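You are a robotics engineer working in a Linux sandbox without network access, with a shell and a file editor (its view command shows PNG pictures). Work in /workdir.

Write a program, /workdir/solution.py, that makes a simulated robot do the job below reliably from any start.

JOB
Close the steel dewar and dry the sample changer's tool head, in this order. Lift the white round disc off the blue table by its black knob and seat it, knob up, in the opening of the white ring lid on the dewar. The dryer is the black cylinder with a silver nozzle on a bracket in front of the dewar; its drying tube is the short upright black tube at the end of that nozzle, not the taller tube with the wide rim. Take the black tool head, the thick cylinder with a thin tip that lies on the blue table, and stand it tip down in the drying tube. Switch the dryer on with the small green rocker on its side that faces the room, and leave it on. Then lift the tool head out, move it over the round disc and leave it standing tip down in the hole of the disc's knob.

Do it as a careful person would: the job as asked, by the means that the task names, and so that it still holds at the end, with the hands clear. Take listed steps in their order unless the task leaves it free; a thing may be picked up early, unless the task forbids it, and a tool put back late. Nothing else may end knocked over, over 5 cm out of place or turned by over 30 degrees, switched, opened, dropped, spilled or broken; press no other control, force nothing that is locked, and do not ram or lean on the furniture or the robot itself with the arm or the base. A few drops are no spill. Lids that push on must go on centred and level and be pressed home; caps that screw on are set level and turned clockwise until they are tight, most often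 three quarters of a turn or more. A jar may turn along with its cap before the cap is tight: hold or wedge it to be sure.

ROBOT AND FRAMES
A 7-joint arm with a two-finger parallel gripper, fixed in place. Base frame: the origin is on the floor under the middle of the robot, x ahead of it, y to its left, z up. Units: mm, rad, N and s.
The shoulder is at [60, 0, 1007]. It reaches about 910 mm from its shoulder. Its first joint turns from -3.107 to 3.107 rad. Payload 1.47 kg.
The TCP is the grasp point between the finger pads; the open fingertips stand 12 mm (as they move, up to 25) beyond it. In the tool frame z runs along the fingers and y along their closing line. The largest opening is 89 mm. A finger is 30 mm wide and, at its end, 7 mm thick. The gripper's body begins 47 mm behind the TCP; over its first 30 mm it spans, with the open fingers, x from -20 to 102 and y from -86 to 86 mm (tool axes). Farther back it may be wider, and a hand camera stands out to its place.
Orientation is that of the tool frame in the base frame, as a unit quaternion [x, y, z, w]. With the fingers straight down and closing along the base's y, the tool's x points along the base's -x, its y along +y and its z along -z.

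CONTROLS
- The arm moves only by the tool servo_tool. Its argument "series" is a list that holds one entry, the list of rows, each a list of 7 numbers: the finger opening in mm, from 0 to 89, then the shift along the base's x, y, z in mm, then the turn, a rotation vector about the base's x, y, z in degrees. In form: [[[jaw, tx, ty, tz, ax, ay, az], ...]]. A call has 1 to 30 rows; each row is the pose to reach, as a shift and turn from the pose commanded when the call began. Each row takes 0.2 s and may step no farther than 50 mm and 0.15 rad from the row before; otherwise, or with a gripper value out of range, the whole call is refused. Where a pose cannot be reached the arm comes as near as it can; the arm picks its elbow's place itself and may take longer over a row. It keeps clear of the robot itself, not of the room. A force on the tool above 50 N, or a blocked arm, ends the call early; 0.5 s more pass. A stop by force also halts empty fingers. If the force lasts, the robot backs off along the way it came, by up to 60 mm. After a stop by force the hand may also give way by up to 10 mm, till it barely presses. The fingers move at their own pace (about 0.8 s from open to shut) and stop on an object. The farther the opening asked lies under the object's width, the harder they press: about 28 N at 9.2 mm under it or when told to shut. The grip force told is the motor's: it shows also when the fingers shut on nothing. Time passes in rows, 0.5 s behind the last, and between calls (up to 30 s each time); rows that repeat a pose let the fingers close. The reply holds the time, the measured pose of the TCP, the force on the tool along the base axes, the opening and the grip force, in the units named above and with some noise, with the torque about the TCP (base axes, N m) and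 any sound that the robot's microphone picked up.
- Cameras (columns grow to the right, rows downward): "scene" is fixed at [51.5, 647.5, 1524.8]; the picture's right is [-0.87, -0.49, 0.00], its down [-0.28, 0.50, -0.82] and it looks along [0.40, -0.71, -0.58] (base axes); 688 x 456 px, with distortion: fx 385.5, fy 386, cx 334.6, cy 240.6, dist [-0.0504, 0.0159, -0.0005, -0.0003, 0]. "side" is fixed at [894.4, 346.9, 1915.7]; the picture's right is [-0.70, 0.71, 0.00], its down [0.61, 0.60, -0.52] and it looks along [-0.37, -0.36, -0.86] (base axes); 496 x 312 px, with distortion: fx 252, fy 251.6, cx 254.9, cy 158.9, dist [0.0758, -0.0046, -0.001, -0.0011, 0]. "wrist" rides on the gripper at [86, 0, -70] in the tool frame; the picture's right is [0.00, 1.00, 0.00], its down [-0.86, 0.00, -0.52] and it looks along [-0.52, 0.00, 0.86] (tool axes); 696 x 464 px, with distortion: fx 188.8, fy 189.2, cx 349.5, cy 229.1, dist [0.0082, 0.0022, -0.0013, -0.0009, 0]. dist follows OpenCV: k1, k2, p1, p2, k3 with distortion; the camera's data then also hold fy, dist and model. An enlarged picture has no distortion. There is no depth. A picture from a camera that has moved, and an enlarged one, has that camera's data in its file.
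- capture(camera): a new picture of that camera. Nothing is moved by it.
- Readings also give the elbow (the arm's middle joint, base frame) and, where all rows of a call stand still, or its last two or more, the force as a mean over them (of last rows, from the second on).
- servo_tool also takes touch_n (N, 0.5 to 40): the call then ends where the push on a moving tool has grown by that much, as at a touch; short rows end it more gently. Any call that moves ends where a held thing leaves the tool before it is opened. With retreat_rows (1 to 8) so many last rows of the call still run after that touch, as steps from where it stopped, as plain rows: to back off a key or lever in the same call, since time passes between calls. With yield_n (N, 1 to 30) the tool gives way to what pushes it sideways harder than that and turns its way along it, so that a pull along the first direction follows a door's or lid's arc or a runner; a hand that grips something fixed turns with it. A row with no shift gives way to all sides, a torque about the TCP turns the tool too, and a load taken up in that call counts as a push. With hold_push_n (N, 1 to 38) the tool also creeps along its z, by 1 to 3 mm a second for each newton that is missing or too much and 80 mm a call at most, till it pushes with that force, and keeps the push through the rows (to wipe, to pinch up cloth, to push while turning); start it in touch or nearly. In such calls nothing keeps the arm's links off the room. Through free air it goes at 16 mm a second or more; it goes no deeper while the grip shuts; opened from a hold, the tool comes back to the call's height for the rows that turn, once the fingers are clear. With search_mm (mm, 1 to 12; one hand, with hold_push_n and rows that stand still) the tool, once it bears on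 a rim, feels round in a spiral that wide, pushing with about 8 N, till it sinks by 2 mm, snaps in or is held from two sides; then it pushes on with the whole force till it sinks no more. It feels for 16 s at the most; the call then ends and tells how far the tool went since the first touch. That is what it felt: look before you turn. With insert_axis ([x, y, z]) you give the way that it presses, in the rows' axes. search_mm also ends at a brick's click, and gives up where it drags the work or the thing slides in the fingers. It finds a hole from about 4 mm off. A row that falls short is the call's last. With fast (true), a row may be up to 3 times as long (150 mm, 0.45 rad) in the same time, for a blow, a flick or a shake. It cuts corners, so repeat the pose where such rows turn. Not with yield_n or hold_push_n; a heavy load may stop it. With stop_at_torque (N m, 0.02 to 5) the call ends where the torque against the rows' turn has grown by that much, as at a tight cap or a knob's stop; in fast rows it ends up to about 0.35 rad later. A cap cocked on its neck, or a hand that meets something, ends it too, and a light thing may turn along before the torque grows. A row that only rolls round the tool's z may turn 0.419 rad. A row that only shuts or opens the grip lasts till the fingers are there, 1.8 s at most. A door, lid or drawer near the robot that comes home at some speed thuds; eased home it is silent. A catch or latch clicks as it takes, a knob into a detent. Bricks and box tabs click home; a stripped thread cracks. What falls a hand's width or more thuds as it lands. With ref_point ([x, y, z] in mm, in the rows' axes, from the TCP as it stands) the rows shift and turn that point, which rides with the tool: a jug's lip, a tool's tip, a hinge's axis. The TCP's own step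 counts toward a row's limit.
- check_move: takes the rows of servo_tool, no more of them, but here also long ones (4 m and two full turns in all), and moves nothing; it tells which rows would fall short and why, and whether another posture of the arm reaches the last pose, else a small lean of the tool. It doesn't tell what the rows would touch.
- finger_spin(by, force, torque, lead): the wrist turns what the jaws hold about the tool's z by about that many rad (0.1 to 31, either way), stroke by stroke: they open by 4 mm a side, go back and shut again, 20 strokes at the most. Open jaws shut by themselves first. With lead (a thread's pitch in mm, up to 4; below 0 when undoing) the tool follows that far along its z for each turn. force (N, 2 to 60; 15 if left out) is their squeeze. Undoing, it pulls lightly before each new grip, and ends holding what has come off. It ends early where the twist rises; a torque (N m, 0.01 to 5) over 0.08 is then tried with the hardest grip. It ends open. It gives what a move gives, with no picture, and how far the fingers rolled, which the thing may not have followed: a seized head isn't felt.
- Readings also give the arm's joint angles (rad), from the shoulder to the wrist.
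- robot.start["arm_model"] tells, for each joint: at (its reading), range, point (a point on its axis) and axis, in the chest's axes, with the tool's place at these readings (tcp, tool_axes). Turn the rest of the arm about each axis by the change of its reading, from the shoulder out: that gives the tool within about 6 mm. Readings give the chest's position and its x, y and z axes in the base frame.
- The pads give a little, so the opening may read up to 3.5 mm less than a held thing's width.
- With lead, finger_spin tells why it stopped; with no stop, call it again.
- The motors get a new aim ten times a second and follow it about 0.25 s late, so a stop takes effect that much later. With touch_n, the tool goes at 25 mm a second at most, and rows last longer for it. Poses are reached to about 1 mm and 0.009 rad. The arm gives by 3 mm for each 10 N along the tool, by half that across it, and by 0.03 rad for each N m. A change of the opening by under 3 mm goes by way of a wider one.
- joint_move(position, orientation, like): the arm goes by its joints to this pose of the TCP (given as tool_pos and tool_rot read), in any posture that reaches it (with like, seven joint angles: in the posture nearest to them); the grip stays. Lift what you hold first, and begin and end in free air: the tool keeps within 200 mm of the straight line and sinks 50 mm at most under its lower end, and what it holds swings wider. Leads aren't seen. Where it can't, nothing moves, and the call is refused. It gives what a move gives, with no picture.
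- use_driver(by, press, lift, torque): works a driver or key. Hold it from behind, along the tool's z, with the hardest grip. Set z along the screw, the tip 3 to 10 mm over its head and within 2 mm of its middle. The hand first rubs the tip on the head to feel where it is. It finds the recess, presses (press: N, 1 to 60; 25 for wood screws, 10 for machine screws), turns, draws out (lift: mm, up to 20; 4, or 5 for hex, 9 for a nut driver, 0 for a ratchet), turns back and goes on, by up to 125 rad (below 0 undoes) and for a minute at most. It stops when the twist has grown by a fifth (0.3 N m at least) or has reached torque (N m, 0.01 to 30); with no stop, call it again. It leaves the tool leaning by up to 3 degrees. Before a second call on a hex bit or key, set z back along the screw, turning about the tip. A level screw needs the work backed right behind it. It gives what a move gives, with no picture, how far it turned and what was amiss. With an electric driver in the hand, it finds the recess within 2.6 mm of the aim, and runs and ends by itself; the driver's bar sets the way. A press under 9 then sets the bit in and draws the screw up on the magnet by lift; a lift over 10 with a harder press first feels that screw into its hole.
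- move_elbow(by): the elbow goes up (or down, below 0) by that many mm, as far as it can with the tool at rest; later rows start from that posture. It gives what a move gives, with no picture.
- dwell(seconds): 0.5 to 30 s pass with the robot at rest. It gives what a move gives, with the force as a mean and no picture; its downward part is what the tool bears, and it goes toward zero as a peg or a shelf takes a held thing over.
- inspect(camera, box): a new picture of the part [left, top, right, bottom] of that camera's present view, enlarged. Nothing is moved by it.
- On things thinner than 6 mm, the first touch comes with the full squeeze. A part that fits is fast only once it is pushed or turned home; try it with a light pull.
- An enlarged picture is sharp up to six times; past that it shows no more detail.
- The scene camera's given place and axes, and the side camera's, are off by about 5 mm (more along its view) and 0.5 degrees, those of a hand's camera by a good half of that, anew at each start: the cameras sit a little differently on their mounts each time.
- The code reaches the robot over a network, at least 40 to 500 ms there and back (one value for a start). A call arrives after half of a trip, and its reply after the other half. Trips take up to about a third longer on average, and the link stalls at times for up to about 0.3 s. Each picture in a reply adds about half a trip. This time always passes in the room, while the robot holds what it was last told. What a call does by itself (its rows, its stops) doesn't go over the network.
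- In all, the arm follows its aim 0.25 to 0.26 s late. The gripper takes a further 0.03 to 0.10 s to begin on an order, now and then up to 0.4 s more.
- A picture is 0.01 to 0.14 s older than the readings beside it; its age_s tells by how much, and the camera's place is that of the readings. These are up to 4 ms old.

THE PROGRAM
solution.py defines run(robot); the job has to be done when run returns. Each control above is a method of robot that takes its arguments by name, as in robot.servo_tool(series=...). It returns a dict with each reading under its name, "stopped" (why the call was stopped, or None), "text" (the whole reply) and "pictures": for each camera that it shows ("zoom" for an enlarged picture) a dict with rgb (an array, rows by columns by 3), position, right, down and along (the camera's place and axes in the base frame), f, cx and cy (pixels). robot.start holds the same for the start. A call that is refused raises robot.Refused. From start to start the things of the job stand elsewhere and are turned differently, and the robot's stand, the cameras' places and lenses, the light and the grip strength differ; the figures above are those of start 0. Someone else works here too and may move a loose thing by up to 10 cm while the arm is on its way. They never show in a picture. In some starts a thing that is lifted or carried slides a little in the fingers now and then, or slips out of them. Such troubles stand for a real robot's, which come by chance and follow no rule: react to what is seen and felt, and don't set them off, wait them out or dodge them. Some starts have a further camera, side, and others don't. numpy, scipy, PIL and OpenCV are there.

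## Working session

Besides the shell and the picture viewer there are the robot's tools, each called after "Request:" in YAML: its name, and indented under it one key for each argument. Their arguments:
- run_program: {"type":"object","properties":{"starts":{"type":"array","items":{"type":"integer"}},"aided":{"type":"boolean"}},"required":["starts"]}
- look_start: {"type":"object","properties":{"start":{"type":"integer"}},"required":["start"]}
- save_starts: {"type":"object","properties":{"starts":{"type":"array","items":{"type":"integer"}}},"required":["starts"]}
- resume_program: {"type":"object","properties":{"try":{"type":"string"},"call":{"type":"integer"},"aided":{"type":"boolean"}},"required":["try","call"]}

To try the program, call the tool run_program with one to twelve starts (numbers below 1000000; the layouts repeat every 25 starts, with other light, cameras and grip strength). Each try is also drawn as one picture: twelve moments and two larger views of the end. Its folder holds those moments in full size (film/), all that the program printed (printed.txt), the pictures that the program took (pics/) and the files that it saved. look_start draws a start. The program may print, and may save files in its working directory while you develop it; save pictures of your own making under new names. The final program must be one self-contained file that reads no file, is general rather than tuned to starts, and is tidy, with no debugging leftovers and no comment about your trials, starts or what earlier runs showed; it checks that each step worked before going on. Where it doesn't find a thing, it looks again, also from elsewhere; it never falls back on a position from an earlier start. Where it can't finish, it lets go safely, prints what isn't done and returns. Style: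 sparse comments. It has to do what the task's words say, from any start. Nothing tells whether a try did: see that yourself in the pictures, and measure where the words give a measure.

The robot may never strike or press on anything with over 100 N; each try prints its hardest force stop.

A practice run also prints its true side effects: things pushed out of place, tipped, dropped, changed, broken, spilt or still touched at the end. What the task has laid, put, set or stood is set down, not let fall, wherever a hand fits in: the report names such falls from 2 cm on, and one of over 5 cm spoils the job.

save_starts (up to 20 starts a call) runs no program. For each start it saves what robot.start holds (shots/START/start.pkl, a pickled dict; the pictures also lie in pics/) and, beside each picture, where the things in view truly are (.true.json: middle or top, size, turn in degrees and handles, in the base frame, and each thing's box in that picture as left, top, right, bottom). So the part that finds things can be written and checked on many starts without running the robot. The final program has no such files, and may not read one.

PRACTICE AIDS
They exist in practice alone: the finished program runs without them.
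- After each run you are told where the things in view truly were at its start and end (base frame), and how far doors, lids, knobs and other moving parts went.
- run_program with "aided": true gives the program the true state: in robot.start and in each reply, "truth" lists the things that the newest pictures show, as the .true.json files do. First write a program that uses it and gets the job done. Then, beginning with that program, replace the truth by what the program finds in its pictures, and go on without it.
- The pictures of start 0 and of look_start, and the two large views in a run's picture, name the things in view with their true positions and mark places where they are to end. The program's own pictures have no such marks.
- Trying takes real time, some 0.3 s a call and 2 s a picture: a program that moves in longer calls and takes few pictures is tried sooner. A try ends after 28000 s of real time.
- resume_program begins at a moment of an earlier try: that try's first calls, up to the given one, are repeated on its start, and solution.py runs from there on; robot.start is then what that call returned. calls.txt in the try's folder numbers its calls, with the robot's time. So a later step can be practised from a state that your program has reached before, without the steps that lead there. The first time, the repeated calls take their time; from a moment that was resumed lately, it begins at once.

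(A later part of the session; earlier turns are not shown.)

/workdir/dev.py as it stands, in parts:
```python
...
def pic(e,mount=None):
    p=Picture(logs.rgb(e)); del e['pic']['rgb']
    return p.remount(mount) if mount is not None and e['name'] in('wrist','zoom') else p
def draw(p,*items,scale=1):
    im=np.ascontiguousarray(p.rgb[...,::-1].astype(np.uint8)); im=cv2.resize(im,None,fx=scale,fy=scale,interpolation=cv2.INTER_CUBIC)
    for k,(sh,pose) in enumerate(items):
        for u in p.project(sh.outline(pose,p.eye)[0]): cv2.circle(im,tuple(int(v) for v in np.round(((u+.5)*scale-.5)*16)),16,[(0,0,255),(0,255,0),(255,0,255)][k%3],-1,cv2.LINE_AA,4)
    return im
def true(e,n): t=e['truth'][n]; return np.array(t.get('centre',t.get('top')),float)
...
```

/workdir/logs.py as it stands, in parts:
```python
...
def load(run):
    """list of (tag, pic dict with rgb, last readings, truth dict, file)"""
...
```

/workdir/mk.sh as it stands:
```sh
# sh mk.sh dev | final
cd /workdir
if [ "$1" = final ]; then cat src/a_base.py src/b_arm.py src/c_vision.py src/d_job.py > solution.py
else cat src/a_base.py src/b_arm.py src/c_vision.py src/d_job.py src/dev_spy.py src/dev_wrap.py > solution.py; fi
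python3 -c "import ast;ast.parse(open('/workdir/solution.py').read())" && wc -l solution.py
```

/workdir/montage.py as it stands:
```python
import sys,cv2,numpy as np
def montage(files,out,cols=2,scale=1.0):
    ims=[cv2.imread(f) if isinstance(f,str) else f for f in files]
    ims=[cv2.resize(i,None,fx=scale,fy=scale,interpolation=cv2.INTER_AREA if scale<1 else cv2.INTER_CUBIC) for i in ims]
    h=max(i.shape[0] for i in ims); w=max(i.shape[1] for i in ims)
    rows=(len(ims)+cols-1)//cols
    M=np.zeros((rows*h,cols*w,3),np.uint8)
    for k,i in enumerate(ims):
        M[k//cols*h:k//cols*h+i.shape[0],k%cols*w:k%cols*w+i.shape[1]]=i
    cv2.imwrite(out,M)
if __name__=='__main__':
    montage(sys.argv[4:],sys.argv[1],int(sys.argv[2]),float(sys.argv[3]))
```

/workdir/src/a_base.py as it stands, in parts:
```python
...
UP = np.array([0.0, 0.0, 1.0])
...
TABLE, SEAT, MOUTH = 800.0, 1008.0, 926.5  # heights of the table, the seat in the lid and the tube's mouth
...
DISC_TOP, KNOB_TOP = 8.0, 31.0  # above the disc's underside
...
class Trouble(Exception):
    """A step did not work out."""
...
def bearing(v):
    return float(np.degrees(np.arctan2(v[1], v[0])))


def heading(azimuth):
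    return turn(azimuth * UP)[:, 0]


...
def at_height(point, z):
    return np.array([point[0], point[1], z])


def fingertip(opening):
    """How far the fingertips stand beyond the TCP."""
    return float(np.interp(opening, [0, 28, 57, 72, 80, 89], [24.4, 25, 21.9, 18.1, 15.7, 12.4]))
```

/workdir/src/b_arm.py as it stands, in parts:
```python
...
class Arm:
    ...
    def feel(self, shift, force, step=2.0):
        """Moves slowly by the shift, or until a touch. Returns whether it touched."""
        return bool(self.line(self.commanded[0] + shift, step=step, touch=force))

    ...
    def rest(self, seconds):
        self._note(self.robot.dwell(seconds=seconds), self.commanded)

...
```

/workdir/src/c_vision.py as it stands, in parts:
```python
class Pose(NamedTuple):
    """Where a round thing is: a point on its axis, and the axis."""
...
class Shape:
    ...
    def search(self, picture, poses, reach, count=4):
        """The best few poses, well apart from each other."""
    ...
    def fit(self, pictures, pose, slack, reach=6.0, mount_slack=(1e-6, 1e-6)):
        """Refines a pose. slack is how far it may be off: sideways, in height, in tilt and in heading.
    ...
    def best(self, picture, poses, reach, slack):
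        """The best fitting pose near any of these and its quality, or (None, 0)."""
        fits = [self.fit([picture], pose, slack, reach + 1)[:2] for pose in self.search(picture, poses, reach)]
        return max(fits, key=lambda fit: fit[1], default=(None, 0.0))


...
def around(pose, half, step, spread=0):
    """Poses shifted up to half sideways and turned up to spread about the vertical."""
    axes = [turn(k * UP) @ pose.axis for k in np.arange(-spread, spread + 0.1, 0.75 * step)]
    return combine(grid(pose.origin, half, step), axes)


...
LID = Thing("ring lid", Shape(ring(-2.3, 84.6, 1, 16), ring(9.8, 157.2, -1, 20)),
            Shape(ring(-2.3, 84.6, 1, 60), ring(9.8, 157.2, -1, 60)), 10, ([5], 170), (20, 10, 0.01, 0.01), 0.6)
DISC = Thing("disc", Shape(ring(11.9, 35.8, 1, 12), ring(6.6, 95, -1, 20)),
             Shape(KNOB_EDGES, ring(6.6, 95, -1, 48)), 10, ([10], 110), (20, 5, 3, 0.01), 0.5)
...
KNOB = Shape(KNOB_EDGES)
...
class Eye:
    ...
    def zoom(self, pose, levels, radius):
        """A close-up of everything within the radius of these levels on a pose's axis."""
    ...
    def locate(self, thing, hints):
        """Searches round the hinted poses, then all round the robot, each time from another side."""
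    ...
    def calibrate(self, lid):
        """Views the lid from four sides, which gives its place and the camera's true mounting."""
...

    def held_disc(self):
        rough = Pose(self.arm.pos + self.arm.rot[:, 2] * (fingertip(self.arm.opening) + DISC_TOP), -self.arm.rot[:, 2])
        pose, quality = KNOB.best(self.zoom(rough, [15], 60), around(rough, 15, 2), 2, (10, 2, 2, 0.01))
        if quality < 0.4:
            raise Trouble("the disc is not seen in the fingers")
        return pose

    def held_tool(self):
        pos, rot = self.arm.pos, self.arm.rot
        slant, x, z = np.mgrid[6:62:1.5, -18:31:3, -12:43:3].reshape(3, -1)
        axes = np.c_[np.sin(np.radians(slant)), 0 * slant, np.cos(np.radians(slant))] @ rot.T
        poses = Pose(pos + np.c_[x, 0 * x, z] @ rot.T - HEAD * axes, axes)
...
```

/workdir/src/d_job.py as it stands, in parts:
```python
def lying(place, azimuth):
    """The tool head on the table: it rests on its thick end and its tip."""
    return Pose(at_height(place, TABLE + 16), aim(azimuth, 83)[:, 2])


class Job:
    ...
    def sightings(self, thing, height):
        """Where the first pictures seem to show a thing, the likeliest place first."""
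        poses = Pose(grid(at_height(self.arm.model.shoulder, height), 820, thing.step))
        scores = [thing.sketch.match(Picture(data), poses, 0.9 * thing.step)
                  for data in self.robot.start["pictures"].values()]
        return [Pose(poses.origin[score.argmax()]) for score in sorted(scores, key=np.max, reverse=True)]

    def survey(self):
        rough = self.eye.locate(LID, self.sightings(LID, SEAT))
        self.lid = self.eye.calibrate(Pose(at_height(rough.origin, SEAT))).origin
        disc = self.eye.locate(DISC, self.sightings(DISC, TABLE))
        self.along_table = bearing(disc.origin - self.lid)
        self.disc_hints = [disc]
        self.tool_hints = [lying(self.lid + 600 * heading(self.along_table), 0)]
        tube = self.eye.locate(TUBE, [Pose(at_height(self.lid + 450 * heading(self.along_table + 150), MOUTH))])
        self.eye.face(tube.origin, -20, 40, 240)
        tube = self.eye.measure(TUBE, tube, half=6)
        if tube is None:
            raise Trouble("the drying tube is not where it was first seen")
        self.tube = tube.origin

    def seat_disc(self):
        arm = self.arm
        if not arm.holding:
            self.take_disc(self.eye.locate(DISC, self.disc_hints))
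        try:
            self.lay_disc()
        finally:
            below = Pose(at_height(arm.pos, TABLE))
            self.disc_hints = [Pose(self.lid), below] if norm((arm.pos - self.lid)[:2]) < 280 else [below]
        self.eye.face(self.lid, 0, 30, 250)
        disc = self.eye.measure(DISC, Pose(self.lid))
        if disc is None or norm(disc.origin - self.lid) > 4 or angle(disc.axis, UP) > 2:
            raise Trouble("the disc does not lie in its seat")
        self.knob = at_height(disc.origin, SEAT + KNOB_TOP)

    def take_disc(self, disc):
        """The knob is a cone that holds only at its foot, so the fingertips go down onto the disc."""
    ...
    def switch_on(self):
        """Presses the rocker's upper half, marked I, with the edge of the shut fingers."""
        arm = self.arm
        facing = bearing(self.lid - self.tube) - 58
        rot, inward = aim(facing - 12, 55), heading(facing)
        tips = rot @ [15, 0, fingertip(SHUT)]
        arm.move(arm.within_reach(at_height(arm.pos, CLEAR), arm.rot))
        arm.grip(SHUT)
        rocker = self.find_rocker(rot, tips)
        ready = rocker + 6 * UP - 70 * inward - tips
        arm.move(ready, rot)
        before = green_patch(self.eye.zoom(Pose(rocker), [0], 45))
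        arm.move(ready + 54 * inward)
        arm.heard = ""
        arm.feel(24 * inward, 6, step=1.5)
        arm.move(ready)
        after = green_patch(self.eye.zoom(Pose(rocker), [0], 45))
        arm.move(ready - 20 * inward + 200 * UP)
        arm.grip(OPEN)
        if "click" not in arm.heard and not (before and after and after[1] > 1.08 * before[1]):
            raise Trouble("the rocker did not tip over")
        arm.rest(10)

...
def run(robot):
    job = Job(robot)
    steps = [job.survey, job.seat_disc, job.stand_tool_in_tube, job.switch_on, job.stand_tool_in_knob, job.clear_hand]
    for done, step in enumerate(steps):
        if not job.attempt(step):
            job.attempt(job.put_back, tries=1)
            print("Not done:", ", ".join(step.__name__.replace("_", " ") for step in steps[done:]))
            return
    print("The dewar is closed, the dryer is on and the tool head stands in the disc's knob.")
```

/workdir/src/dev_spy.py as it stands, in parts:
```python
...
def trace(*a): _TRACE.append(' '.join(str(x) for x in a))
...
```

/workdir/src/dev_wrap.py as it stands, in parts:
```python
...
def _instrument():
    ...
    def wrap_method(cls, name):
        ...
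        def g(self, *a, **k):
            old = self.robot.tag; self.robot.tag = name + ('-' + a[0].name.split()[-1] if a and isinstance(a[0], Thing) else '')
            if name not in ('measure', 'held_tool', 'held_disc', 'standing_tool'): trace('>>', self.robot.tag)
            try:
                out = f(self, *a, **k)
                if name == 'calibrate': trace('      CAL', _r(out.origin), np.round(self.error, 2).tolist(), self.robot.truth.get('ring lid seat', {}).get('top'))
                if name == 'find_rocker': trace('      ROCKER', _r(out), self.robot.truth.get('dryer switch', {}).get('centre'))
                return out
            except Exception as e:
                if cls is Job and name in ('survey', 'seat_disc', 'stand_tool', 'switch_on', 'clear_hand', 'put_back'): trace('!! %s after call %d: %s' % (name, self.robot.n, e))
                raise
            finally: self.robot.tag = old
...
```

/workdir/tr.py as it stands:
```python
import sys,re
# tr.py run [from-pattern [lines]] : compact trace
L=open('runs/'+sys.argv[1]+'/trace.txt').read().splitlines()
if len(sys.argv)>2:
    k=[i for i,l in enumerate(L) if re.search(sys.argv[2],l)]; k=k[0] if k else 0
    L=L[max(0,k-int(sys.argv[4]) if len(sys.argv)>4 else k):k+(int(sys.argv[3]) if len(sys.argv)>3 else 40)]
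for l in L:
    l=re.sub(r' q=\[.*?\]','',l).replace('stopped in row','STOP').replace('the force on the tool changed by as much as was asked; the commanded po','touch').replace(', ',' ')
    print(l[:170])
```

```bash
cd /workdir && cat >> dev.py <<'E'
def runmount(run):
    import re
    l=[l for l in open(run+'/trace.txt') if 'CAL' in l][-1]
    return np.array(eval(re.findall(r'\[.*?\]',l)[1]))
def hand(e): return np.array(e['last']['tool_pos']),Rotation.from_quat(e['last']['tool_rot']).as_matrix()
E
cat > t23.py <<'E'
from dev import *
ims=[]
for run in sorted(glob.glob('runs/018_*')):
    m=runmount(run)
    for e in logs.load(run):
        if e['tag']=='held_disc':
            p=pic(e,m); pos,R=hand(e)
            rough=Pose(pos+R[:,2]*(fingertip(e['last']['opening'])+8),-R[:,2])
            for k in KNOB.search(p,around(rough,15,2),2):
                po,q,_=KNOB.fit([p],k,(10,2,2,.01),3); print(run,(k.origin-pos)@R,(po.origin-pos)@R,po.axis@R,q,(true(e,'round disc')-pos)@R)
            po,q=KNOB.best(p,around(rough,15,2),2,(10,2,2,.01))
            p.rgb=255*(p.rgb/255)**.6
            ims.append(draw(p,(KNOB,po),(KNOB,rough),scale=1.4))
montage(ims,'v/a.png',2,1)
E
python3 t23.py; python3 tr.py 018_start9 ">> take_disc" 50
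```

```text
runs/018_start0 [ 5.   -0.99 26.19] [ 2.39 -0.63 27.14] [-0.01  0.   -1.  ] 0.5138888888888888 [-0.49 -0.85 12.69]
runs/018_start0 [ 6.99  5.   26.54] [ 2.86  0.74 26.7 ] [-0.01 -0.03 -1.  ] 0.5277777777777778 [-0.49 -0.85 12.69]
runs/018_start0 [ 5.   -6.97 25.79] [ 6.34 -6.4  24.5 ] [-0.    0.01 -1.  ] 0.20833333333333334 [-0.49 -0.85 12.69]
runs/018_start0 [ 1.    6.99 26.82] [ 0.45  7.52 25.17] [-0.    0.03 -1.  ] 0.2361111111111111 [-0.49 -0.85 12.69]
runs/018_start9 [-0.   -1.41 26.43] [ 0.94  0.06 25.9 ] [-0.01  0.01 -1.  ] 0.6388888888888888 [-1.02 -0.29 11.9 ]
runs/018_start9 [ 4.25  2.82 26.44] [ 0.92  0.11 25.89] [-0.01  0.01 -1.  ] 0.6111111111111112 [-1.02 -0.29 11.9 ]
runs/018_start9 [ 5.65 -4.26 26.44] [ 1.04 -0.01 25.83] [-0.01  0.01 -1.  ] 0.5833333333333334 [-1.02 -0.29 11.9 ]
runs/018_start9 [ 1.43  8.48 26.44] [ 0.45  7.22 26.18] [ 0.01  0.04 -1.  ] 0.20833333333333334 [-1.02 -0.29 11.9 ]
>> take_disc
#26 joint t=42 p=[249.8 493.3 1159.7] F=[0.2 -0.6 0.6] o=88.7  
#27 servo t=45 p=[270.4 550.6 913.2] F=[0.0 -0.7 -0.2] o=88.7  
#28 servo t=46 p=[270.5 550.2 912.7] F=[-0.4 0.1 0.1] o=80.0  
#29 inspect measure-disc | round disc [271.0 550.0 815.0] t0 y157.0 | tool head [56.0 724.0 825.0] t83 y-45.0
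      BEST measure q=0.99 [271.1 550.1 800.0] tilt 0.2 az 60
#30 servo t=48 p=[271.1 550.0 867.3] F=[0.2 0.1 -0.3] o=80.0  
#31 servo t=49 p=[271.1 550.1 850.8] F=[0.0 -0.2 0.1] o=80.0  
#32 servo t=52 p=[270.3 550.8 823.7] F=[0.2 -0.4 0.4] o=80.0 STOP 13: touch 
#33 inspect measure-disc | round disc [271.0 550.0 815.0] t0 y157.0 | tool head [56.0 724.0 825.0] t83 y-45.0
      BEST measure q=0.78 [271.4 550.5 800.3] tilt 0.7 az 117
#34 servo t=53 p=[270.1 549.8 823.4] F=[-1.0 -0.7 3.9] o=80.3  
#35 servo t=55 p=[271.0 550.5 826.6] F=[0.1 0.2 7.5] o=70.7  
#36 servo t=57 p=[271.2 549.7 846.8] F=[0.3 -0.5 -2.2] o=70.7  
#37 dwell t=58 p=[271.3 549.8 846.5] F=[0.6 0.5 -1.5] o=70.7  
>> lay_disc
#38 servo t=59 p=[271.3 549.8 846.6] F=[0.0 0.1 -2.6] o=70.7  
#39 servo t=63 p=[271.5 549.4 1086.6] F=[-0.8 0.5 -2.8] o=70.7  
#40 servo t=69 p=[529.4 288.6 1087.0] F=[0.5 -0.3 -3.3] o=70.7  
#41 servo t=71 p=[528.5 289.9 1060.9] F=[0.8 -0.4 -2.4] o=70.7  
#42 inspect held_disc | round disc [529.0 289.0 1049.0] t0 y157.0 | tool head [56.0 724.0 825.0] t83 y-45.0
      BEST held_disc q=0.65 [527.9 290.7 1035.0] tilt 0.7 az -4
#43 servo t=72 p=[529.1 288.4 1047.5] F=[0.5 -0.6 -2.9] o=70.7  
#44 servo t=74 p=[529.2 289.3 1040.6] F=[-1.0 1.7 -1.9] o=70.7 STOP 7: touchs 
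#45 servo t=75 p=[528.9 287.8 1040.4] F=[-0.2 0.0 0.1] o=82.3  
#46 servo t=77 p=[529.0 286.5 1080.5] F=[0.5 -0.1 0.1] o=82.3  
#47 servo t=78 p=[529.1 286.5 1080.8] F=[1.0 0.5 -0.3] o=88.9  
#48 servo t=80 p=[528.6 285.2 1158.6] F=[-0.1 -0.1 -1.4] o=88.9  
#49 joint t=83 p=[468.1 253.2 1152.0] F=[0.5 0.3 0.2] o=88.9  
#50 inspect measure-disc | round disc [528.0 291.0 1023.0] t0 y157.0 | tool head [56.0 724.0 825.0] t83 y-45.0
      BEST measure q=0.95 [527.6 290.6 1007.9] tilt 0.4 az 65
>> stand_tool
>> take_tool
>> locate-head
#51 joint t=85 p=[344.7 472.6 1140.4] F=[0.6 0.2 0.1] o=88.9  
#52 joint t=87 p=[99.3 619.4 1115.0] F=[-1.0 0.6 -0.1] o=88.9  
#53 capture locate-head | round disc [528.0 291.0 1023.0] t0 y157.0 | tool head [56.0 724.0 825.0] t83 y-45.0
#54 inspect measure-head | round disc [528.0 291.0 1023.0] t0 y157.0 | tool head [56.0 724.0 825.0] t83 y-45.0
      BEST measure q=0.77 [67.2 768.6 815.7] tilt 82.9 az 77
#55 joint t=95 p=[27.4 595.1 1159.5] F=[0.4 -0.9 -0.2] o=88.9  
#56 servo t=98 p=[26.6 595.2 891.8] F=[0.0 0.6 0.0] o=88.9  
#57 inspect measure-head | round disc [528.0 291.0 1023.0] t0 y157.0 | tool head [56.0 724.0 825.0] t83 y-45.0
      BEST measure q=0.70 [66.9 768.8 815.2] tilt 82.9 az 77
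#58 servo t=102 p=[39.8 647.3 833.2] F=[0.0 -0.4 -1.7] o=88.9  
#59 inspect measure-head | round disc [528.0 291.0 1023.0] t0 y157.0 | tool head [56.0 724.0 825.0] t83 y-45.0
      BEST measure q=0.77 [67.8 769.1 815.2] tilt 83.0 az 77
#60 servo t=104 p=[39.7 647.4 833.3] F=[-0.2 0.3 0.4] o=56.1  
#61 servo t=106 p=[40.2 646.8 892.2] F=[0.3 0.8 -5.1] o=56.1  
#62 dwell t=108 p=[40.2 647.0 892.2] F=[-0.2 0.4 -3.5] o=56.1  
>> insert_tool
```

View /workdir/v/a.png

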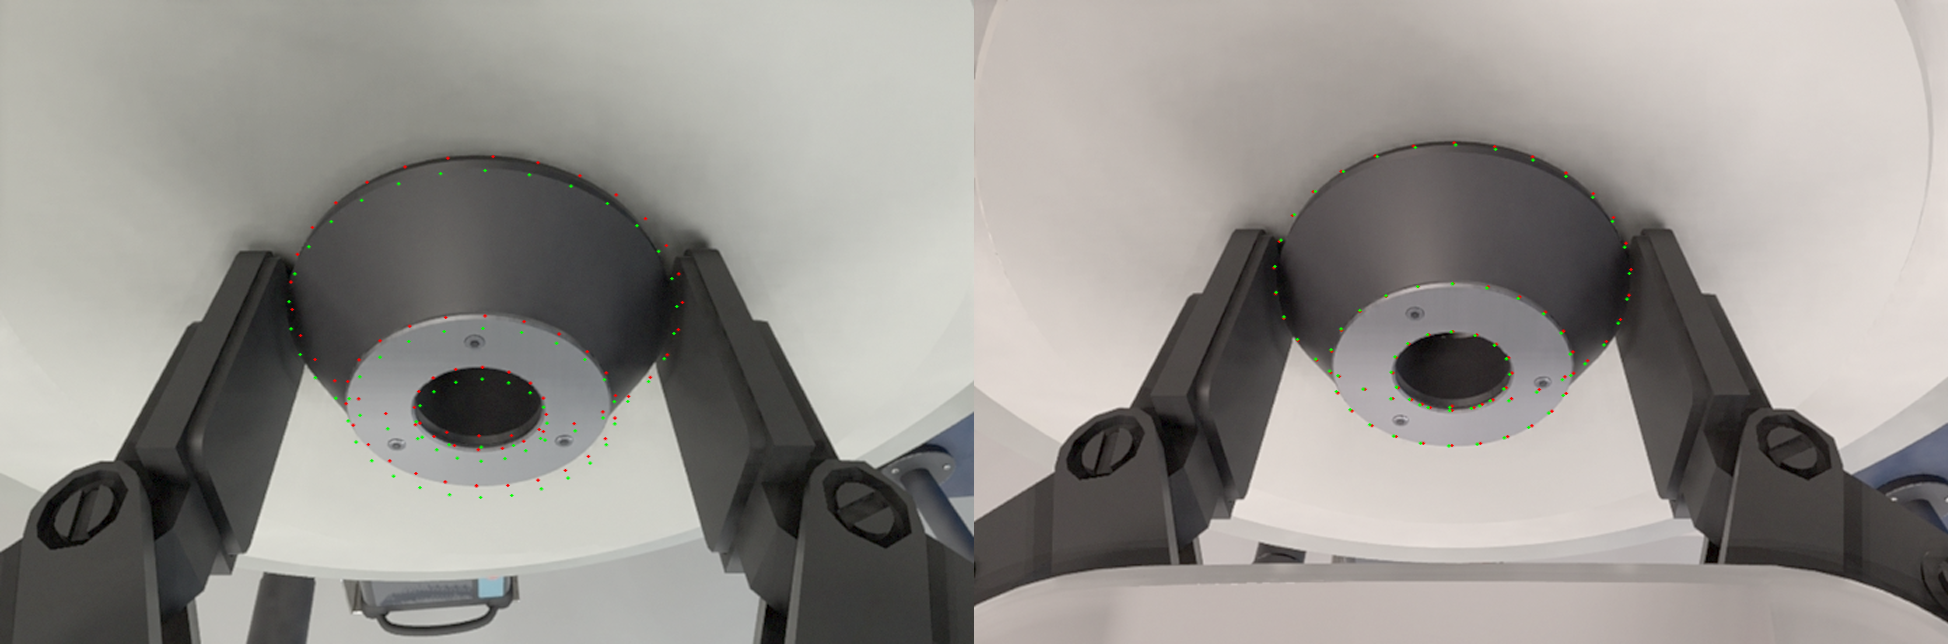

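```bash
cd /workdir && cat > t24.py <<'E'
from dev import *
ims=[]
for run in sorted(glob.glob('runs/018_*')):
    m=runmount(run); L=logs.load(run); i=[k for k,e in enumerate(L) if e['tag']=='held_disc'][0]
    for e in L[i-1:i+1]:
        p=pic(e,m); raw=pic(e); pos,R=hand(e)
        print(run,e['tag'],'cam',(raw.eye-pos)@R,(raw.axes@R)[2].round(4),p.focal,p.middle,e['pic'].get('age_s'))
        rough=Pose(pos+R[:,2]*26.3,-R[:,2])
        for sh in (KNOB,DISC.shape):
            po,q=sh.best(p,around(rough,15,2),2,(10,2,2,.01)); print('   ',(po.origin-pos)@R,(po.origin-raw.eye)@R,po.axis@R,round(q,2),'true',(true(e,'round disc')-pos)@R)
        # resample to common view
        u,v=np.meshgrid(np.linspace(-.45,.45,900),np.linspace(-.45,.2,650))
        ims.append(cv2.remap((255*(raw.rgb[...,::-1]/255)**.6).astype(np.uint8),(u*raw.focal[0]+raw.middle[0]).astype('f'),(v*raw.focal[1]+raw.middle[1]).astype('f'),cv2.INTER_CUBIC))
montage(ims,'v/a.png',2,.9)
E
python3 t24.py
```

```text
runs/018_start0 measure-disc cam [ 86.7   0.1 -70.2] [-0.52 -0.    0.86] [243.4 243.4] [350.5 166.1] 0.022
    [ 0.46 -0.78 23.08] [-86.24  -0.88  93.28] [ 0.02  0.01 -1.  ] 0.6 true [-0.2 -0.6  8.6]
    [ 0.62 -0.69 23.4 ] [-86.08  -0.79  93.6 ] [ 0.01  0.   -1.  ] 0.7 true [-0.2 -0.6  8.6]
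runs/018_start0 held_disc cam [ 86.88  -0.29 -68.58] [-0.52 -0.    0.86] [440.5 440.5] [348.8 109.3] 0.021
    [ 2.9  -0.45 27.13] [-83.98  -0.16  95.71] [-0.02 -0.   -1.  ] 0.6 true [-0.49 -0.85 12.69]
    [ 2.76 -0.57 26.99] [-84.12  -0.28  95.57] [-0.02  0.   -1.  ] 0.47 true [-0.49 -0.85 12.69]
runs/018_start9 measure-disc cam [ 85.93  -0.   -70.16] [-0.52 -0.    0.86] [244. 244.] [348. 164.] 0.035
    [-1.15  0.49 23.29] [-87.08   0.49  93.45] [ 0.02  0.01 -1.  ] 0.74 true [-1.04 -0.07  8.7 ]
    [-0.95  0.52 23.43] [-86.88   0.53  93.59] [ 0.01  0.   -1.  ] 0.78 true [-1.04 -0.07  8.7 ]
runs/018_start9 held_disc cam [ 86.02  -0.13 -69.68] [-0.52 -0.    0.86] [438.4 438.4] [348.8 108.8] 0.032
    [ 1.04 -0.15 25.79] [-84.98  -0.03  95.47] [-0.01  0.02 -1.  ] 0.62 true [-1.02 -0.29 11.9 ]
    [ 0.3  -0.12 26.31] [-85.72   0.01  95.99] [ 0.    0.02 -1.  ] 0.5 true [-1.02 -0.29 11.9 ]
```

View /workdir/v/a.png

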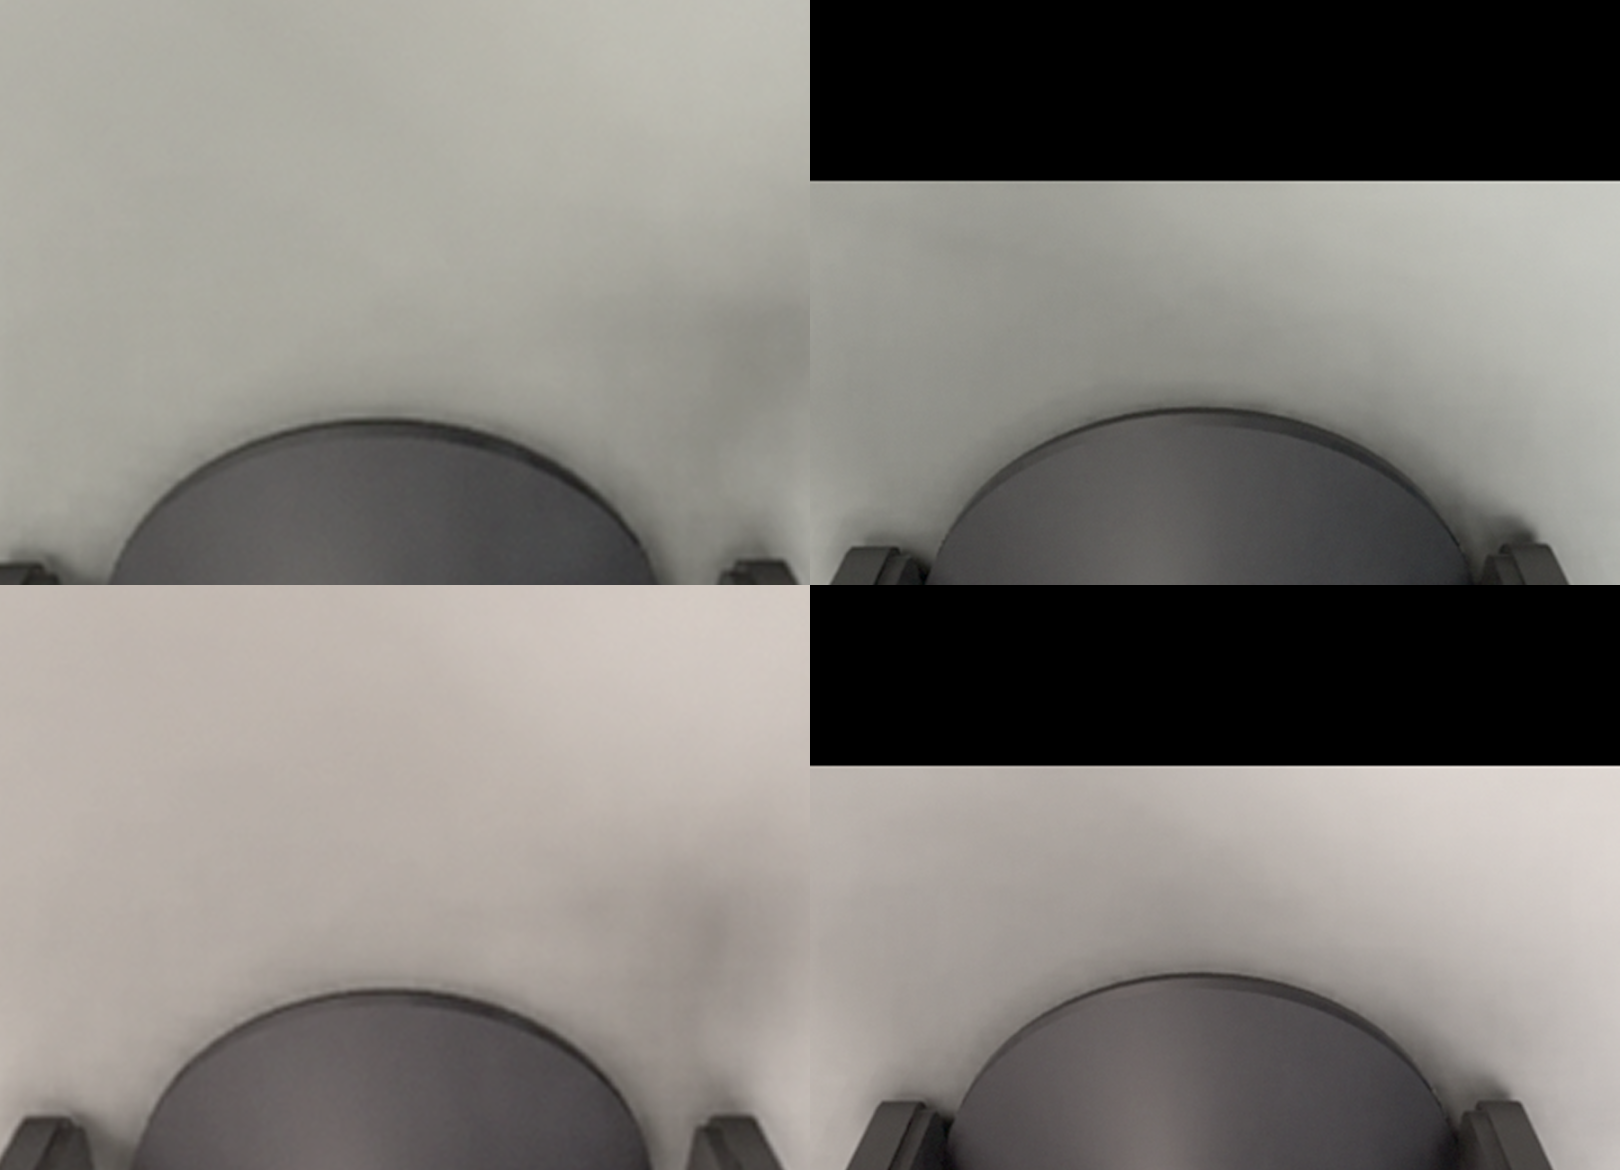

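```bash
cd /workdir && python3 - <<'E'
s=open('src/c_vision.py').read()
s=s.replace('''    def held_disc(self):
        rough = Pose(self.arm.pos + self.arm.rot[:, 2] * (fingertip(self.arm.opening) + DISC_TOP), -self.arm.rot[:, 2])
        pose, quality = KNOB.best(self.zoom(rough, [15], 60), around(rough, 15, 2), 2, (10, 2, 2, 0.01))
        if quality < 0.4:
            raise Trouble("the disc is not seen in the fingers")
        return pose

    def held_tool(self):
        pos, rot''','''    def held_disc(self):
        self.arm.rest(0.6)
        pos, rot = self.arm.pos, self.arm.rot
        rough = Pose(pos + rot[:, 2] * (fingertip(self.arm.opening) + DISC_TOP), -rot[:, 2])
        poses = rough._replace(origin=rough.origin + np.arange(-16, 17)[:, None] * rot[:, 0])
        pose, quality = KNOB.best(self.zoom(rough, [15], 60), poses, 1.5, (2, 0.01, 0.01, 0.01))
        return pose if quality > 0.35 else rough

    def held_tool(self):
        self.arm.rest(0.6)
        pos, rot''')
open('src/c_vision.py','w').write(s)
s=open('src/d_job.py').read()
s=s.replace('''    def survey(self):
        rough = self.eye.locate(LID, self.sightings(LID, SEAT))
        self.lid = self.eye.calibrate(Pose(at_height(rough.origin, SEAT))).origin
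        disc = self.eye.locate(DISC, self.sightings(DISC, TABLE))
        self.along_table = bearing(disc.origin - self.lid)
        self.disc_hints = [disc]
        self.tool_hints = [lying(self.lid + 600 * heading(self.along_table), 0)]
        tube =''','''    def find_lid(self):
        rough = self.eye.locate(LID, self.sightings(LID, SEAT))
        self.lid = self.eye.calibrate(Pose(at_height(rough.origin, SEAT))).origin
        self.disc_hints = self.sightings(DISC, TABLE)

    def find_tube(self):
        tube =''')
s=s.replace('''            self.take_disc(self.eye.locate(DISC, self.disc_hints))
''','''            disc = self.eye.locate(DISC, self.disc_hints)
            if self.along_table is None:
                self.along_table = bearing(disc.origin - self.lid)
                self.tool_hints = [lying(self.lid + 600 * heading(self.along_table), 0)]
            self.take_disc(disc)
''')
s=s.replace("rocker + 6 * UP - 70","rocker + 10 * UP - 70").replace("arm.feel(24 * inward, 6, step=1.5)","arm.feel(24 * inward, 8, step=1.5)")
s=s.replace("steps = [job.survey, job.seat_disc, job.stand_tool_in_tube, job.switch_on, job.stand_tool_in_knob, job.clear_hand]","steps = [job.find_lid, job.seat_disc, job.find_tube, job.stand_tool_in_tube, job.switch_on,\n             job.stand_tool_in_knob, job.clear_hand]")
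open('src/d_job.py','w').write(s)
s=open('src/dev_wrap.py').read()
s=s.replace("'survey'","'find_lid', 'find_tube'")
open('src/dev_wrap.py','w').write(s)
E
cat > t25.py <<'E'
from dev import *
for run in sorted(glob.glob('runs/018_*')):
    m=runmount(run); L=logs.load(run); e=[e for e in L if e['tag']=='held_disc'][0]
    p=pic(e,m); raw=pic(e); pos,R=hand(e); pos=pos+R[:,2]*(((raw.eye-pos)@R)[2]+70.2)
    rough=Pose(pos+R[:,2]*26.3,-R[:,2])
    po,q=KNOB.best(p,rough._replace(origin=rough.origin + np.arange(-16, 17)[:, None] * R[:, 0]),1.5,(2,.01,.01,.01)); print((po.origin-pos)@R,q,(true(e,'round disc')-pos)@R)
E
python3 t25.py; sh mk.sh dev
```

```text
[ 1.14 -0.53 26.19] 0.5833333333333334 [-0.49 -0.85 11.07]
[-0.28  0.37 26.28] 0.5972222222222222 [-1.02 -0.29 11.37]
899 solution.py
```

Request:
run_program:
  starts: [1,2,3,4,5,6,7,8]
  aided: true

```text
start 1: the program ran to its end; ended at 216 s after 106 calls; force stops 0; side effects: none; picture: runs/019_start1/film.png
truly, at the start (base frame, mm): round disc middle [692.0, 152.0, 815.0], turned -105.0 degrees; ring lid seat top [679.0, -168.0, 1008.0], turned -90.0 degrees; tool head middle [652.0, 472.0, 825.0], turned -90.0 degrees; drying tube top [435.0, -553.0, 882.0], turned -90.0 degrees; disc port top [692.0, 152.0, 786.0], turned -105.0 degrees; ring lid middle [679.0, -168.0, 1005.0], turned -90.0 degrees
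truly, at the end (base frame, mm): round disc middle [679.0, -169.0, 1023.0], turned -105.0 degrees; ring lid seat top [679.0, -168.0, 1008.0], turned -90.0 degrees; tool head middle [676.0, -167.0, 1086.0], turned -24.0 degrees; drying tube top [435.0, -553.0, 882.0], turned -90.0 degrees; dryer switch middle [397.0, -397.0, 863.0], turned to -12.0 degrees (shut 12.0, open -12.0); disc port top [679.0, -169.0, 994.0], turned -105.0 degrees; ring lid middle [679.0, -168.0, 1005.0], turned -90.0 degrees; cream cable tag middle [668.0, -4.0, 834.0], turned to -0.0 degrees (shut -70.0, open 70.0); blue sample puck middle [715.0, -234.0, 862.0], turned -90.0 degrees; yellow cable tag middle [681.0, 2.0, 825.0], turned to 0.0 degrees (shut -70.0, open 70.0)
truly, parts that move: cream cable tag turns from -70 (shut) to 70 (open) degrees: -0 at the start, -0 to -0 on the way, -0 at the end; yellow cable tag turns from -70 (shut) to 70 (open) degrees: 0 at the start, 0 to 0 on the way, 0 at the end; dryer switch turns from 12 (shut) to -12 (open) degrees: 12 at the start, -12 to 12 on the way, -12 at the end; right mirror knob turns from -150 (shut) to 150 (open) degrees: 40 at the start, 40 to 40 on the way, 40 at the end; left mirror knob turns from -150 (shut) to 150 (open) degrees: 0 at the start, 0 to 0 on the way, 0 at the end; goniometer turntable turns from -16 (shut) to 16 (open) degrees: 0 at the start, 0 to 0 on the way, 0 at the end; red stop button slides from 0 (shut) to 5 (open) mm: 0 at the start, 0 to 0 on the way, 0 at the end
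The dewar is closed, the dryer is on and the tool head stands in the disc's knob.

start 2: the program ran to its end; ended at 290 s after 131 calls; force stops 0; side effects: none; picture: runs/019_start2/film.png
truly, at the start (base frame, mm): round disc middle [288.0, 515.0, 815.0], turned -36.0 degrees; ring lid seat top [528.0, 291.0, 1008.0], turned -45.0 degrees; tool head middle [56.0, 724.0, 825.0], turned -45.0 degrees; drying tube top [628.0, -154.0, 882.0], turned -45.0 degrees; dryer switch middle [491.0, -71.0, 863.0], turned to 12.0 degrees (shut 12.0, open -12.0); disc port top [288.0, 515.0, 786.0], turned -36.0 degrees; ring lid middle [528.0, 291.0, 1005.0], turned -45.0 degrees
truly, at the end (base frame, mm): round disc middle [528.0, 291.0, 1023.0], turned -34.0 degrees; ring lid seat top [528.0, 291.0, 1008.0], turned -45.0 degrees; tool head middle [525.0, 289.0, 1086.0], turned 23.0 degrees; drying tube top [628.0, -154.0, 882.0], turned -45.0 degrees; disc port top [528.0, 291.0, 994.0], turned -34.0 degrees; ring lid middle [528.0, 291.0, 1005.0], turned -45.0 degrees
truly, parts that move: dryer switch turns from 12 (shut) to -12 (open) degrees: 12 at the start, -12 to 12 on the way, -12 at the end; right mirror knob turns from -150 (shut) to 150 (open) degrees: 40 at the start, 40 to 40 on the way, 40 at the end; yellow cable tag turns from -70 (shut) to 70 (open) degrees: 0 at the start, 0 to 0 on the way, 0 at the end; cream cable tag turns from -70 (shut) to 70 (open) degrees: -0 at the start, -0 to -0 on the way, -0 at the end; left mirror knob turns from -150 (shut) to 150 (open) degrees: 0 at the start, 0 to 0 on the way, 0 at the end; goniometer turntable turns from -16 (shut) to 16 (open) degrees: 0 at the start, 0 to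 0 on the way, 0 at the end; red stop button slides from 0 (shut) to 5 (open) mm: 0 at the start, 0 to 0 on the way, 0 at the end
seat disc: a move was stopped: stopped in row 18: the held thing left the tool; the commanded pose is now the measured one
The dewar is closed, the dryer is on and the tool head stands in the disc's knob.

start 3: the program ran to its end; ended at 238 s after 109 calls; force stops 0; side effects: none; picture: runs/019_start3/film.png
truly, at the start (base frame, mm): round disc middle [284.0, 557.0, 815.0], turned -121.0 degrees; ring lid seat top [493.0, 326.0, 1008.0], turned -45.0 degrees; tool head middle [21.0, 760.0, 825.0], turned -45.0 degrees; drying tube top [593.0, -119.0, 882.0], turned -45.0 degrees; dryer switch middle [456.0, -36.0, 863.0], turned to 12.0 degrees (shut 12.0, open -12.0); disc port top [284.0, 557.0, 786.0], turned -121.0 degrees; ring lid middle [493.0, 326.0, 1005.0], turned -45.0 degrees
truly, at the end (base frame, mm): round disc middle [493.0, 326.0, 1023.0], turned -121.0 degrees; ring lid seat top [493.0, 326.0, 1008.0], turned -45.0 degrees; tool head middle [489.0, 324.0, 1086.0], turned 28.0 degrees; drying tube top [593.0, -119.0, 882.0], turned -45.0 degrees; disc port top [493.0, 326.0, 994.0], turned -121.0 degrees; ring lid middle [493.0, 326.0, 1005.0], turned -45.0 degrees; yellow cable tag middle [374.0, 448.0, 825.0], turned to 0.0 degrees (shut -70.0, open 70.0)
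truly, parts that move: dryer switch turns from 12 (shut) to -12 (open) degrees: 12 at the start, -12 to 12 on the way, -12 at the end; yellow cable tag turns from -70 (shut) to 70 (open) degrees: 0 at the start, 0 to 0 on the way, 0 at the end; right mirror knob turns from -150 (shut) to 150 (open) degrees: 40 at the start, 40 to 40 on the way, 40 at the end; left mirror knob turns from -150 (shut) to 150 (open) degrees: 0 at the start, 0 to 0 on the way, 0 at the end; cream cable tag turns from -70 (shut) to 70 (open) degrees: -0 at the start, -0 to -0 on the way, -0 at the end; goniometer turntable turns from -16 (shut) to 16 (open) degrees: 0 at the start, 0 to 0 on the way, 0 at the end; red stop button slides from 0 (shut) to 5 (open) mm: 0 at the start, 0 to 0 on the way, 0 at the end
The dewar is closed, the dryer is on and the tool head stands in the disc's knob.

start 4: the program ran to its end; ended at 254 s after 128 calls; force stops 0; side effects: none; picture: runs/019_start4/film.png
truly, at the start (base frame, mm): round disc middle [242.0, 647.0, 815.0], turned -149.0 degrees; ring lid seat top [528.0, 362.0, 1008.0], turned -45.0 degrees; tool head middle [56.0, 795.0, 825.0], turned -45.0 degrees; drying tube top [628.0, -84.0, 882.0], turned -45.0 degrees; disc port top [242.0, 647.0, 786.0], turned -149.0 degrees; ring lid middle [528.0, 362.0, 1005.0], turned -45.0 degrees
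truly, at the end (base frame, mm): round disc middle [528.0, 362.0, 1023.0], turned -155.0 degrees; ring lid seat top [528.0, 362.0, 1008.0], turned -45.0 degrees; tool head middle [525.0, 358.0, 1086.0], turned 29.0 degrees; drying tube top [628.0, -84.0, 882.0], turned -45.0 degrees; disc port top [528.0, 362.0, 994.0], turned -155.0 degrees; ring lid middle [528.0, 362.0, 1005.0], turned -45.0 degrees; blue sample puck middle [600.0, 340.0, 862.0], turned -45.0 degrees
truly, parts that move: dryer switch turns from 12 (shut) to -12 (open) degrees: 12 at the start, -12 to 12 on the way, -12 at the end; left mirror knob turns from -150 (shut) to 150 (open) degrees: 0 at the start, 0 to 0 on the way, 0 at the end; right mirror knob turns from -150 (shut) to 150 (open) degrees: 40 at the start, 40 to 40 on the way, 40 at the end; cream cable tag turns from -70 (shut) to 70 (open) degrees: -0 at the start, -0 to -0 on the way, -0 at the end; yellow cable tag turns from -70 (shut) to 70 (open) degrees: 0 at the start, 0 to 0 on the way, 0 at the end; goniometer turntable turns from -16 (shut) to 16 (open) degrees: 0 at the start, 0 to 0 on the way, 0 at the end; red stop button slides from 0 (shut) to 5 (open) mm: 0 at the start, 0 to 0 on the way, 0 at the end
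seat disc: a move was stopped: stopped in row 10: the held thing left the tool; the commanded pose is now the measured one
The dewar is closed, the dryer is on and the tool head stands in the disc's knob.

start 5: the program ran to its end; ended at 260 s after 121 calls; force stops 0; side effects: none; picture: runs/019_start5/film.png
truly, at the start (base frame, mm): round disc middle [332.0, 603.0, 815.0], turned 52.0 degrees; ring lid seat top [528.0, 362.0, 1008.0], turned -45.0 degrees; tool head middle [56.0, 795.0, 825.0], turned -45.0 degrees; drying tube top [628.0, -84.0, 882.0], turned -45.0 degrees; disc port top [332.0, 603.0, 786.0], turned 52.0 degrees
truly, at the end (base frame, mm): round disc middle [527.0, 362.0, 1023.0], turned 53.0 degrees; ring lid seat top [528.0, 362.0, 1008.0], turned -45.0 degrees; tool head middle [524.0, 359.0, 1086.0], turned 29.0 degrees; drying tube top [628.0, -84.0, 882.0], turned -45.0 degrees; disc port top [527.0, 362.0, 994.0], turned 53.0 degrees; ring lid middle [528.0, 362.0, 1005.0], turned -45.0 degrees
truly, parts that move: dryer switch turns from 12 (shut) to -12 (open) degrees: 12 at the start, -12 to 12 on the way, -12 at the end; right mirror knob turns from -150 (shut) to 150 (open) degrees: 40 at the start, 40 to 40 on the way, 40 at the end; yellow cable tag turns from -70 (shut) to 70 (open) degrees: 0 at the start, 0 to 0 on the way, 0 at the end; cream cable tag turns from -70 (shut) to 70 (open) degrees: -0 at the start, -0 to -0 on the way, -0 at the end; left mirror knob turns from -150 (shut) to 150 (open) degrees: 0 at the start, 0 to 0 on the way, 0 at the end; goniometer turntable turns from -16 (shut) to 16 (open) degrees: 0 at the start, 0 to 0 on the way, 0 at the end; red stop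 button slides from 0 (shut) to 5 (open) mm: 0 at the start, 0 to 0 on the way, 0 at the end
seat disc: the knob is not between the fingers
The dewar is closed, the dryer is on and the tool head stands in the disc's knob.

start 6: the program ran to its end; ended at 211 s after 108 calls; force stops 0; side effects: none; picture: runs/019_start6/film.png
truly, at the start (base frame, mm): round disc middle [284.0, 627.0, 815.0], turned -123.0 degrees; ring lid seat top [563.0, 326.0, 1008.0], turned -45.0 degrees; tool head middle [91.0, 760.0, 825.0], turned -45.0 degrees; drying tube top [664.0, -119.0, 882.0], turned -45.0 degrees; disc port top [284.0, 627.0, 786.0], turned -123.0 degrees; ring lid middle [563.0, 326.0, 1005.0], turned -45.0 degrees
truly, at the end (base frame, mm): round disc middle [564.0, 326.0, 1023.0], turned -123.0 degrees; ring lid seat top [563.0, 326.0, 1008.0], turned -45.0 degrees; tool head middle [561.0, 326.0, 1086.0], turned 24.0 degrees; drying tube top [664.0, -119.0, 882.0], turned -45.0 degrees; disc port top [564.0, 326.0, 994.0], turned -123.0 degrees; ring lid middle [563.0, 326.0, 1005.0], turned -45.0 degrees; blue sample puck middle [636.0, 305.0, 862.0], turned -45.0 degrees
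truly, parts that move: dryer switch turns from 12 (shut) to -12 (open) degrees: 12 at the start, -12 to 12 on the way, -12 at the end; left mirror knob turns from -150 (shut) to 150 (open) degrees: 0 at the start, 0 to 0 on the way, 0 at the end; right mirror knob turns from -150 (shut) to 150 (open) degrees: 40 at the start, 40 to 40 on the way, 40 at the end; cream cable tag turns from -70 (shut) to 70 (open) degrees: -0 at the start, -0 to -0 on the way, -0 at the end; yellow cable tag turns from -70 (shut) to 70 (open) degrees: 0 at the start, 0 to 0 on the way, 0 at the end; goniometer turntable turns from -16 (shut) to 16 (open) degrees: 0 at the start, 0 to 0 on the way, 0 at the end; red stop button slides from 0 (shut) to 5 (open) mm: 0 at the start, 0 to 0 on the way, 0 at the end
The dewar is closed, the dryer is on and the tool head stands in the disc's knob.

start 7: the program ran to its end; ended at 210 s after 108 calls; force stops 0; side effects: none; picture: runs/019_start7/film.png
truly, at the start (base frame, mm): round disc middle [615.0, 272.0, 815.0], turned 84.0 degrees; ring lid seat top [629.0, -168.0, 1008.0], turned -90.0 degrees; tool head middle [602.0, 472.0, 825.0], turned -90.0 degrees; drying tube top [385.0, -554.0, 882.0], turned -90.0 degrees; dryer switch middle [347.0, -398.0, 863.0], turned to 12.0 degrees (shut 12.0, open -12.0); disc port top [615.0, 272.0, 786.0], turned 84.0 degrees
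truly, at the end (base frame, mm): round disc middle [629.0, -168.0, 1023.0], turned 84.0 degrees; ring lid seat top [629.0, -168.0, 1008.0], turned -90.0 degrees; tool head middle [626.0, -166.0, 1086.0], turned -25.0 degrees; drying tube top [385.0, -554.0, 882.0], turned -90.0 degrees; dryer switch middle [347.0, -398.0, 863.0], turned to -12.0 degrees (shut 12.0, open -12.0); disc port top [629.0, -168.0, 994.0], turned 84.0 degrees; ring lid middle [629.0, -168.0, 1005.0], turned -90.0 degrees; blue sample puck middle [665.0, -234.0, 862.0], turned -90.0 degrees
truly, parts that move: dryer switch turns from 12 (shut) to -12 (open) degrees: 12 at the start, -12 to 12 on the way, -12 at the end; cream cable tag turns from -70 (shut) to 70 (open) degrees: -0 at the start, -0 to -0 on the way, -0 at the end; yellow cable tag turns from -70 (shut) to 70 (open) degrees: 0 at the start, 0 to 0 on the way, 0 at the end; right mirror knob turns from -150 (shut) to 150 (open) degrees: 40 at the start, 40 to 40 on the way, 40 at the end; left mirror knob turns from -150 (shut) to 150 (open) degrees: 0 at the start, 0 to 0 on the way, 0 at the end; goniometer turntable turns from -16 (shut) to 16 (open) degrees: 0 at the start, 0 to 0 on the way, 0 at the end; red stop button slides from 0 (shut) to 5 (open) mm: 0 at the start, 0 to 0 on the way, 0 at the end
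The dewar is closed, the dryer is on and the tool head stands in the disc's knob.

start 8: the program ran to its end; ended at 254 s after 123 calls; force stops 0; side effects: none; picture: runs/019_start8/film.png
truly, at the start (base frame, mm): round disc middle [478.0, 50.0, 815.0], turned 24.0 degrees; ring lid seat top [479.0, -318.0, 1008.0], turned -90.0 degrees; tool head middle [452.0, 322.0, 825.0], turned -90.0 degrees; drying tube top [235.0, -704.0, 882.0], turned -90.0 degrees; disc port top [478.0, 50.0, 786.0], turned 24.0 degrees
truly, at the end (base frame, mm): round disc middle [479.0, -318.0, 1023.0], turned 22.0 degrees; ring lid seat top [479.0, -318.0, 1008.0], turned -90.0 degrees; tool head middle [484.0, -323.0, 1086.0], turned 158.0 degrees; drying tube top [235.0, -704.0, 882.0], turned -90.0 degrees; dryer switch middle [197.0, -548.0, 863.0], turned to -12.0 degrees (shut 12.0, open -12.0); disc port top [479.0, -318.0, 994.0], turned 22.0 degrees; ring lid middle [479.0, -318.0, 1005.0], turned -90.0 degrees; small spot lamp middle [698.0, -116.0, 943.0], turned -90.0 degrees; spot lamp lead middle [649.0, -91.0, 883.0]
truly, parts that move: dryer switch turns from 12 (shut) to -12 (open) degrees: 12 at the start, -12 to 12 on the way, -12 at the end; right mirror knob turns from -150 (shut) to 150 (open) degrees: 40 at the start, 40 to 40 on the way, 40 at the end; left mirror knob turns from -150 (shut) to 150 (open) degrees: 0 at the start, 0 to 0 on the way, 0 at the end; cream cable tag turns from -70 (shut) to 70 (open) degrees: -0 at the start, -0 to -0 on the way, -0 at the end; yellow cable tag turns from -70 (shut) to 70 (open) degrees: 0 at the start, 0 to 0 on the way, 0 at the end; goniometer turntable turns from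 -16 (shut) to 16 (open) degrees: 0 at the start, 0 to 0 on the way, 0 at the end; red stop button slides from 0 (shut) to 5 (open) mm: 0 at the start, 0 to 0 on the way, 0 at the end
stand tool in tube: the tool head did not come up with the hand
The dewar is closed, the dryer is on and the tool head stands in the disc's knob.
```

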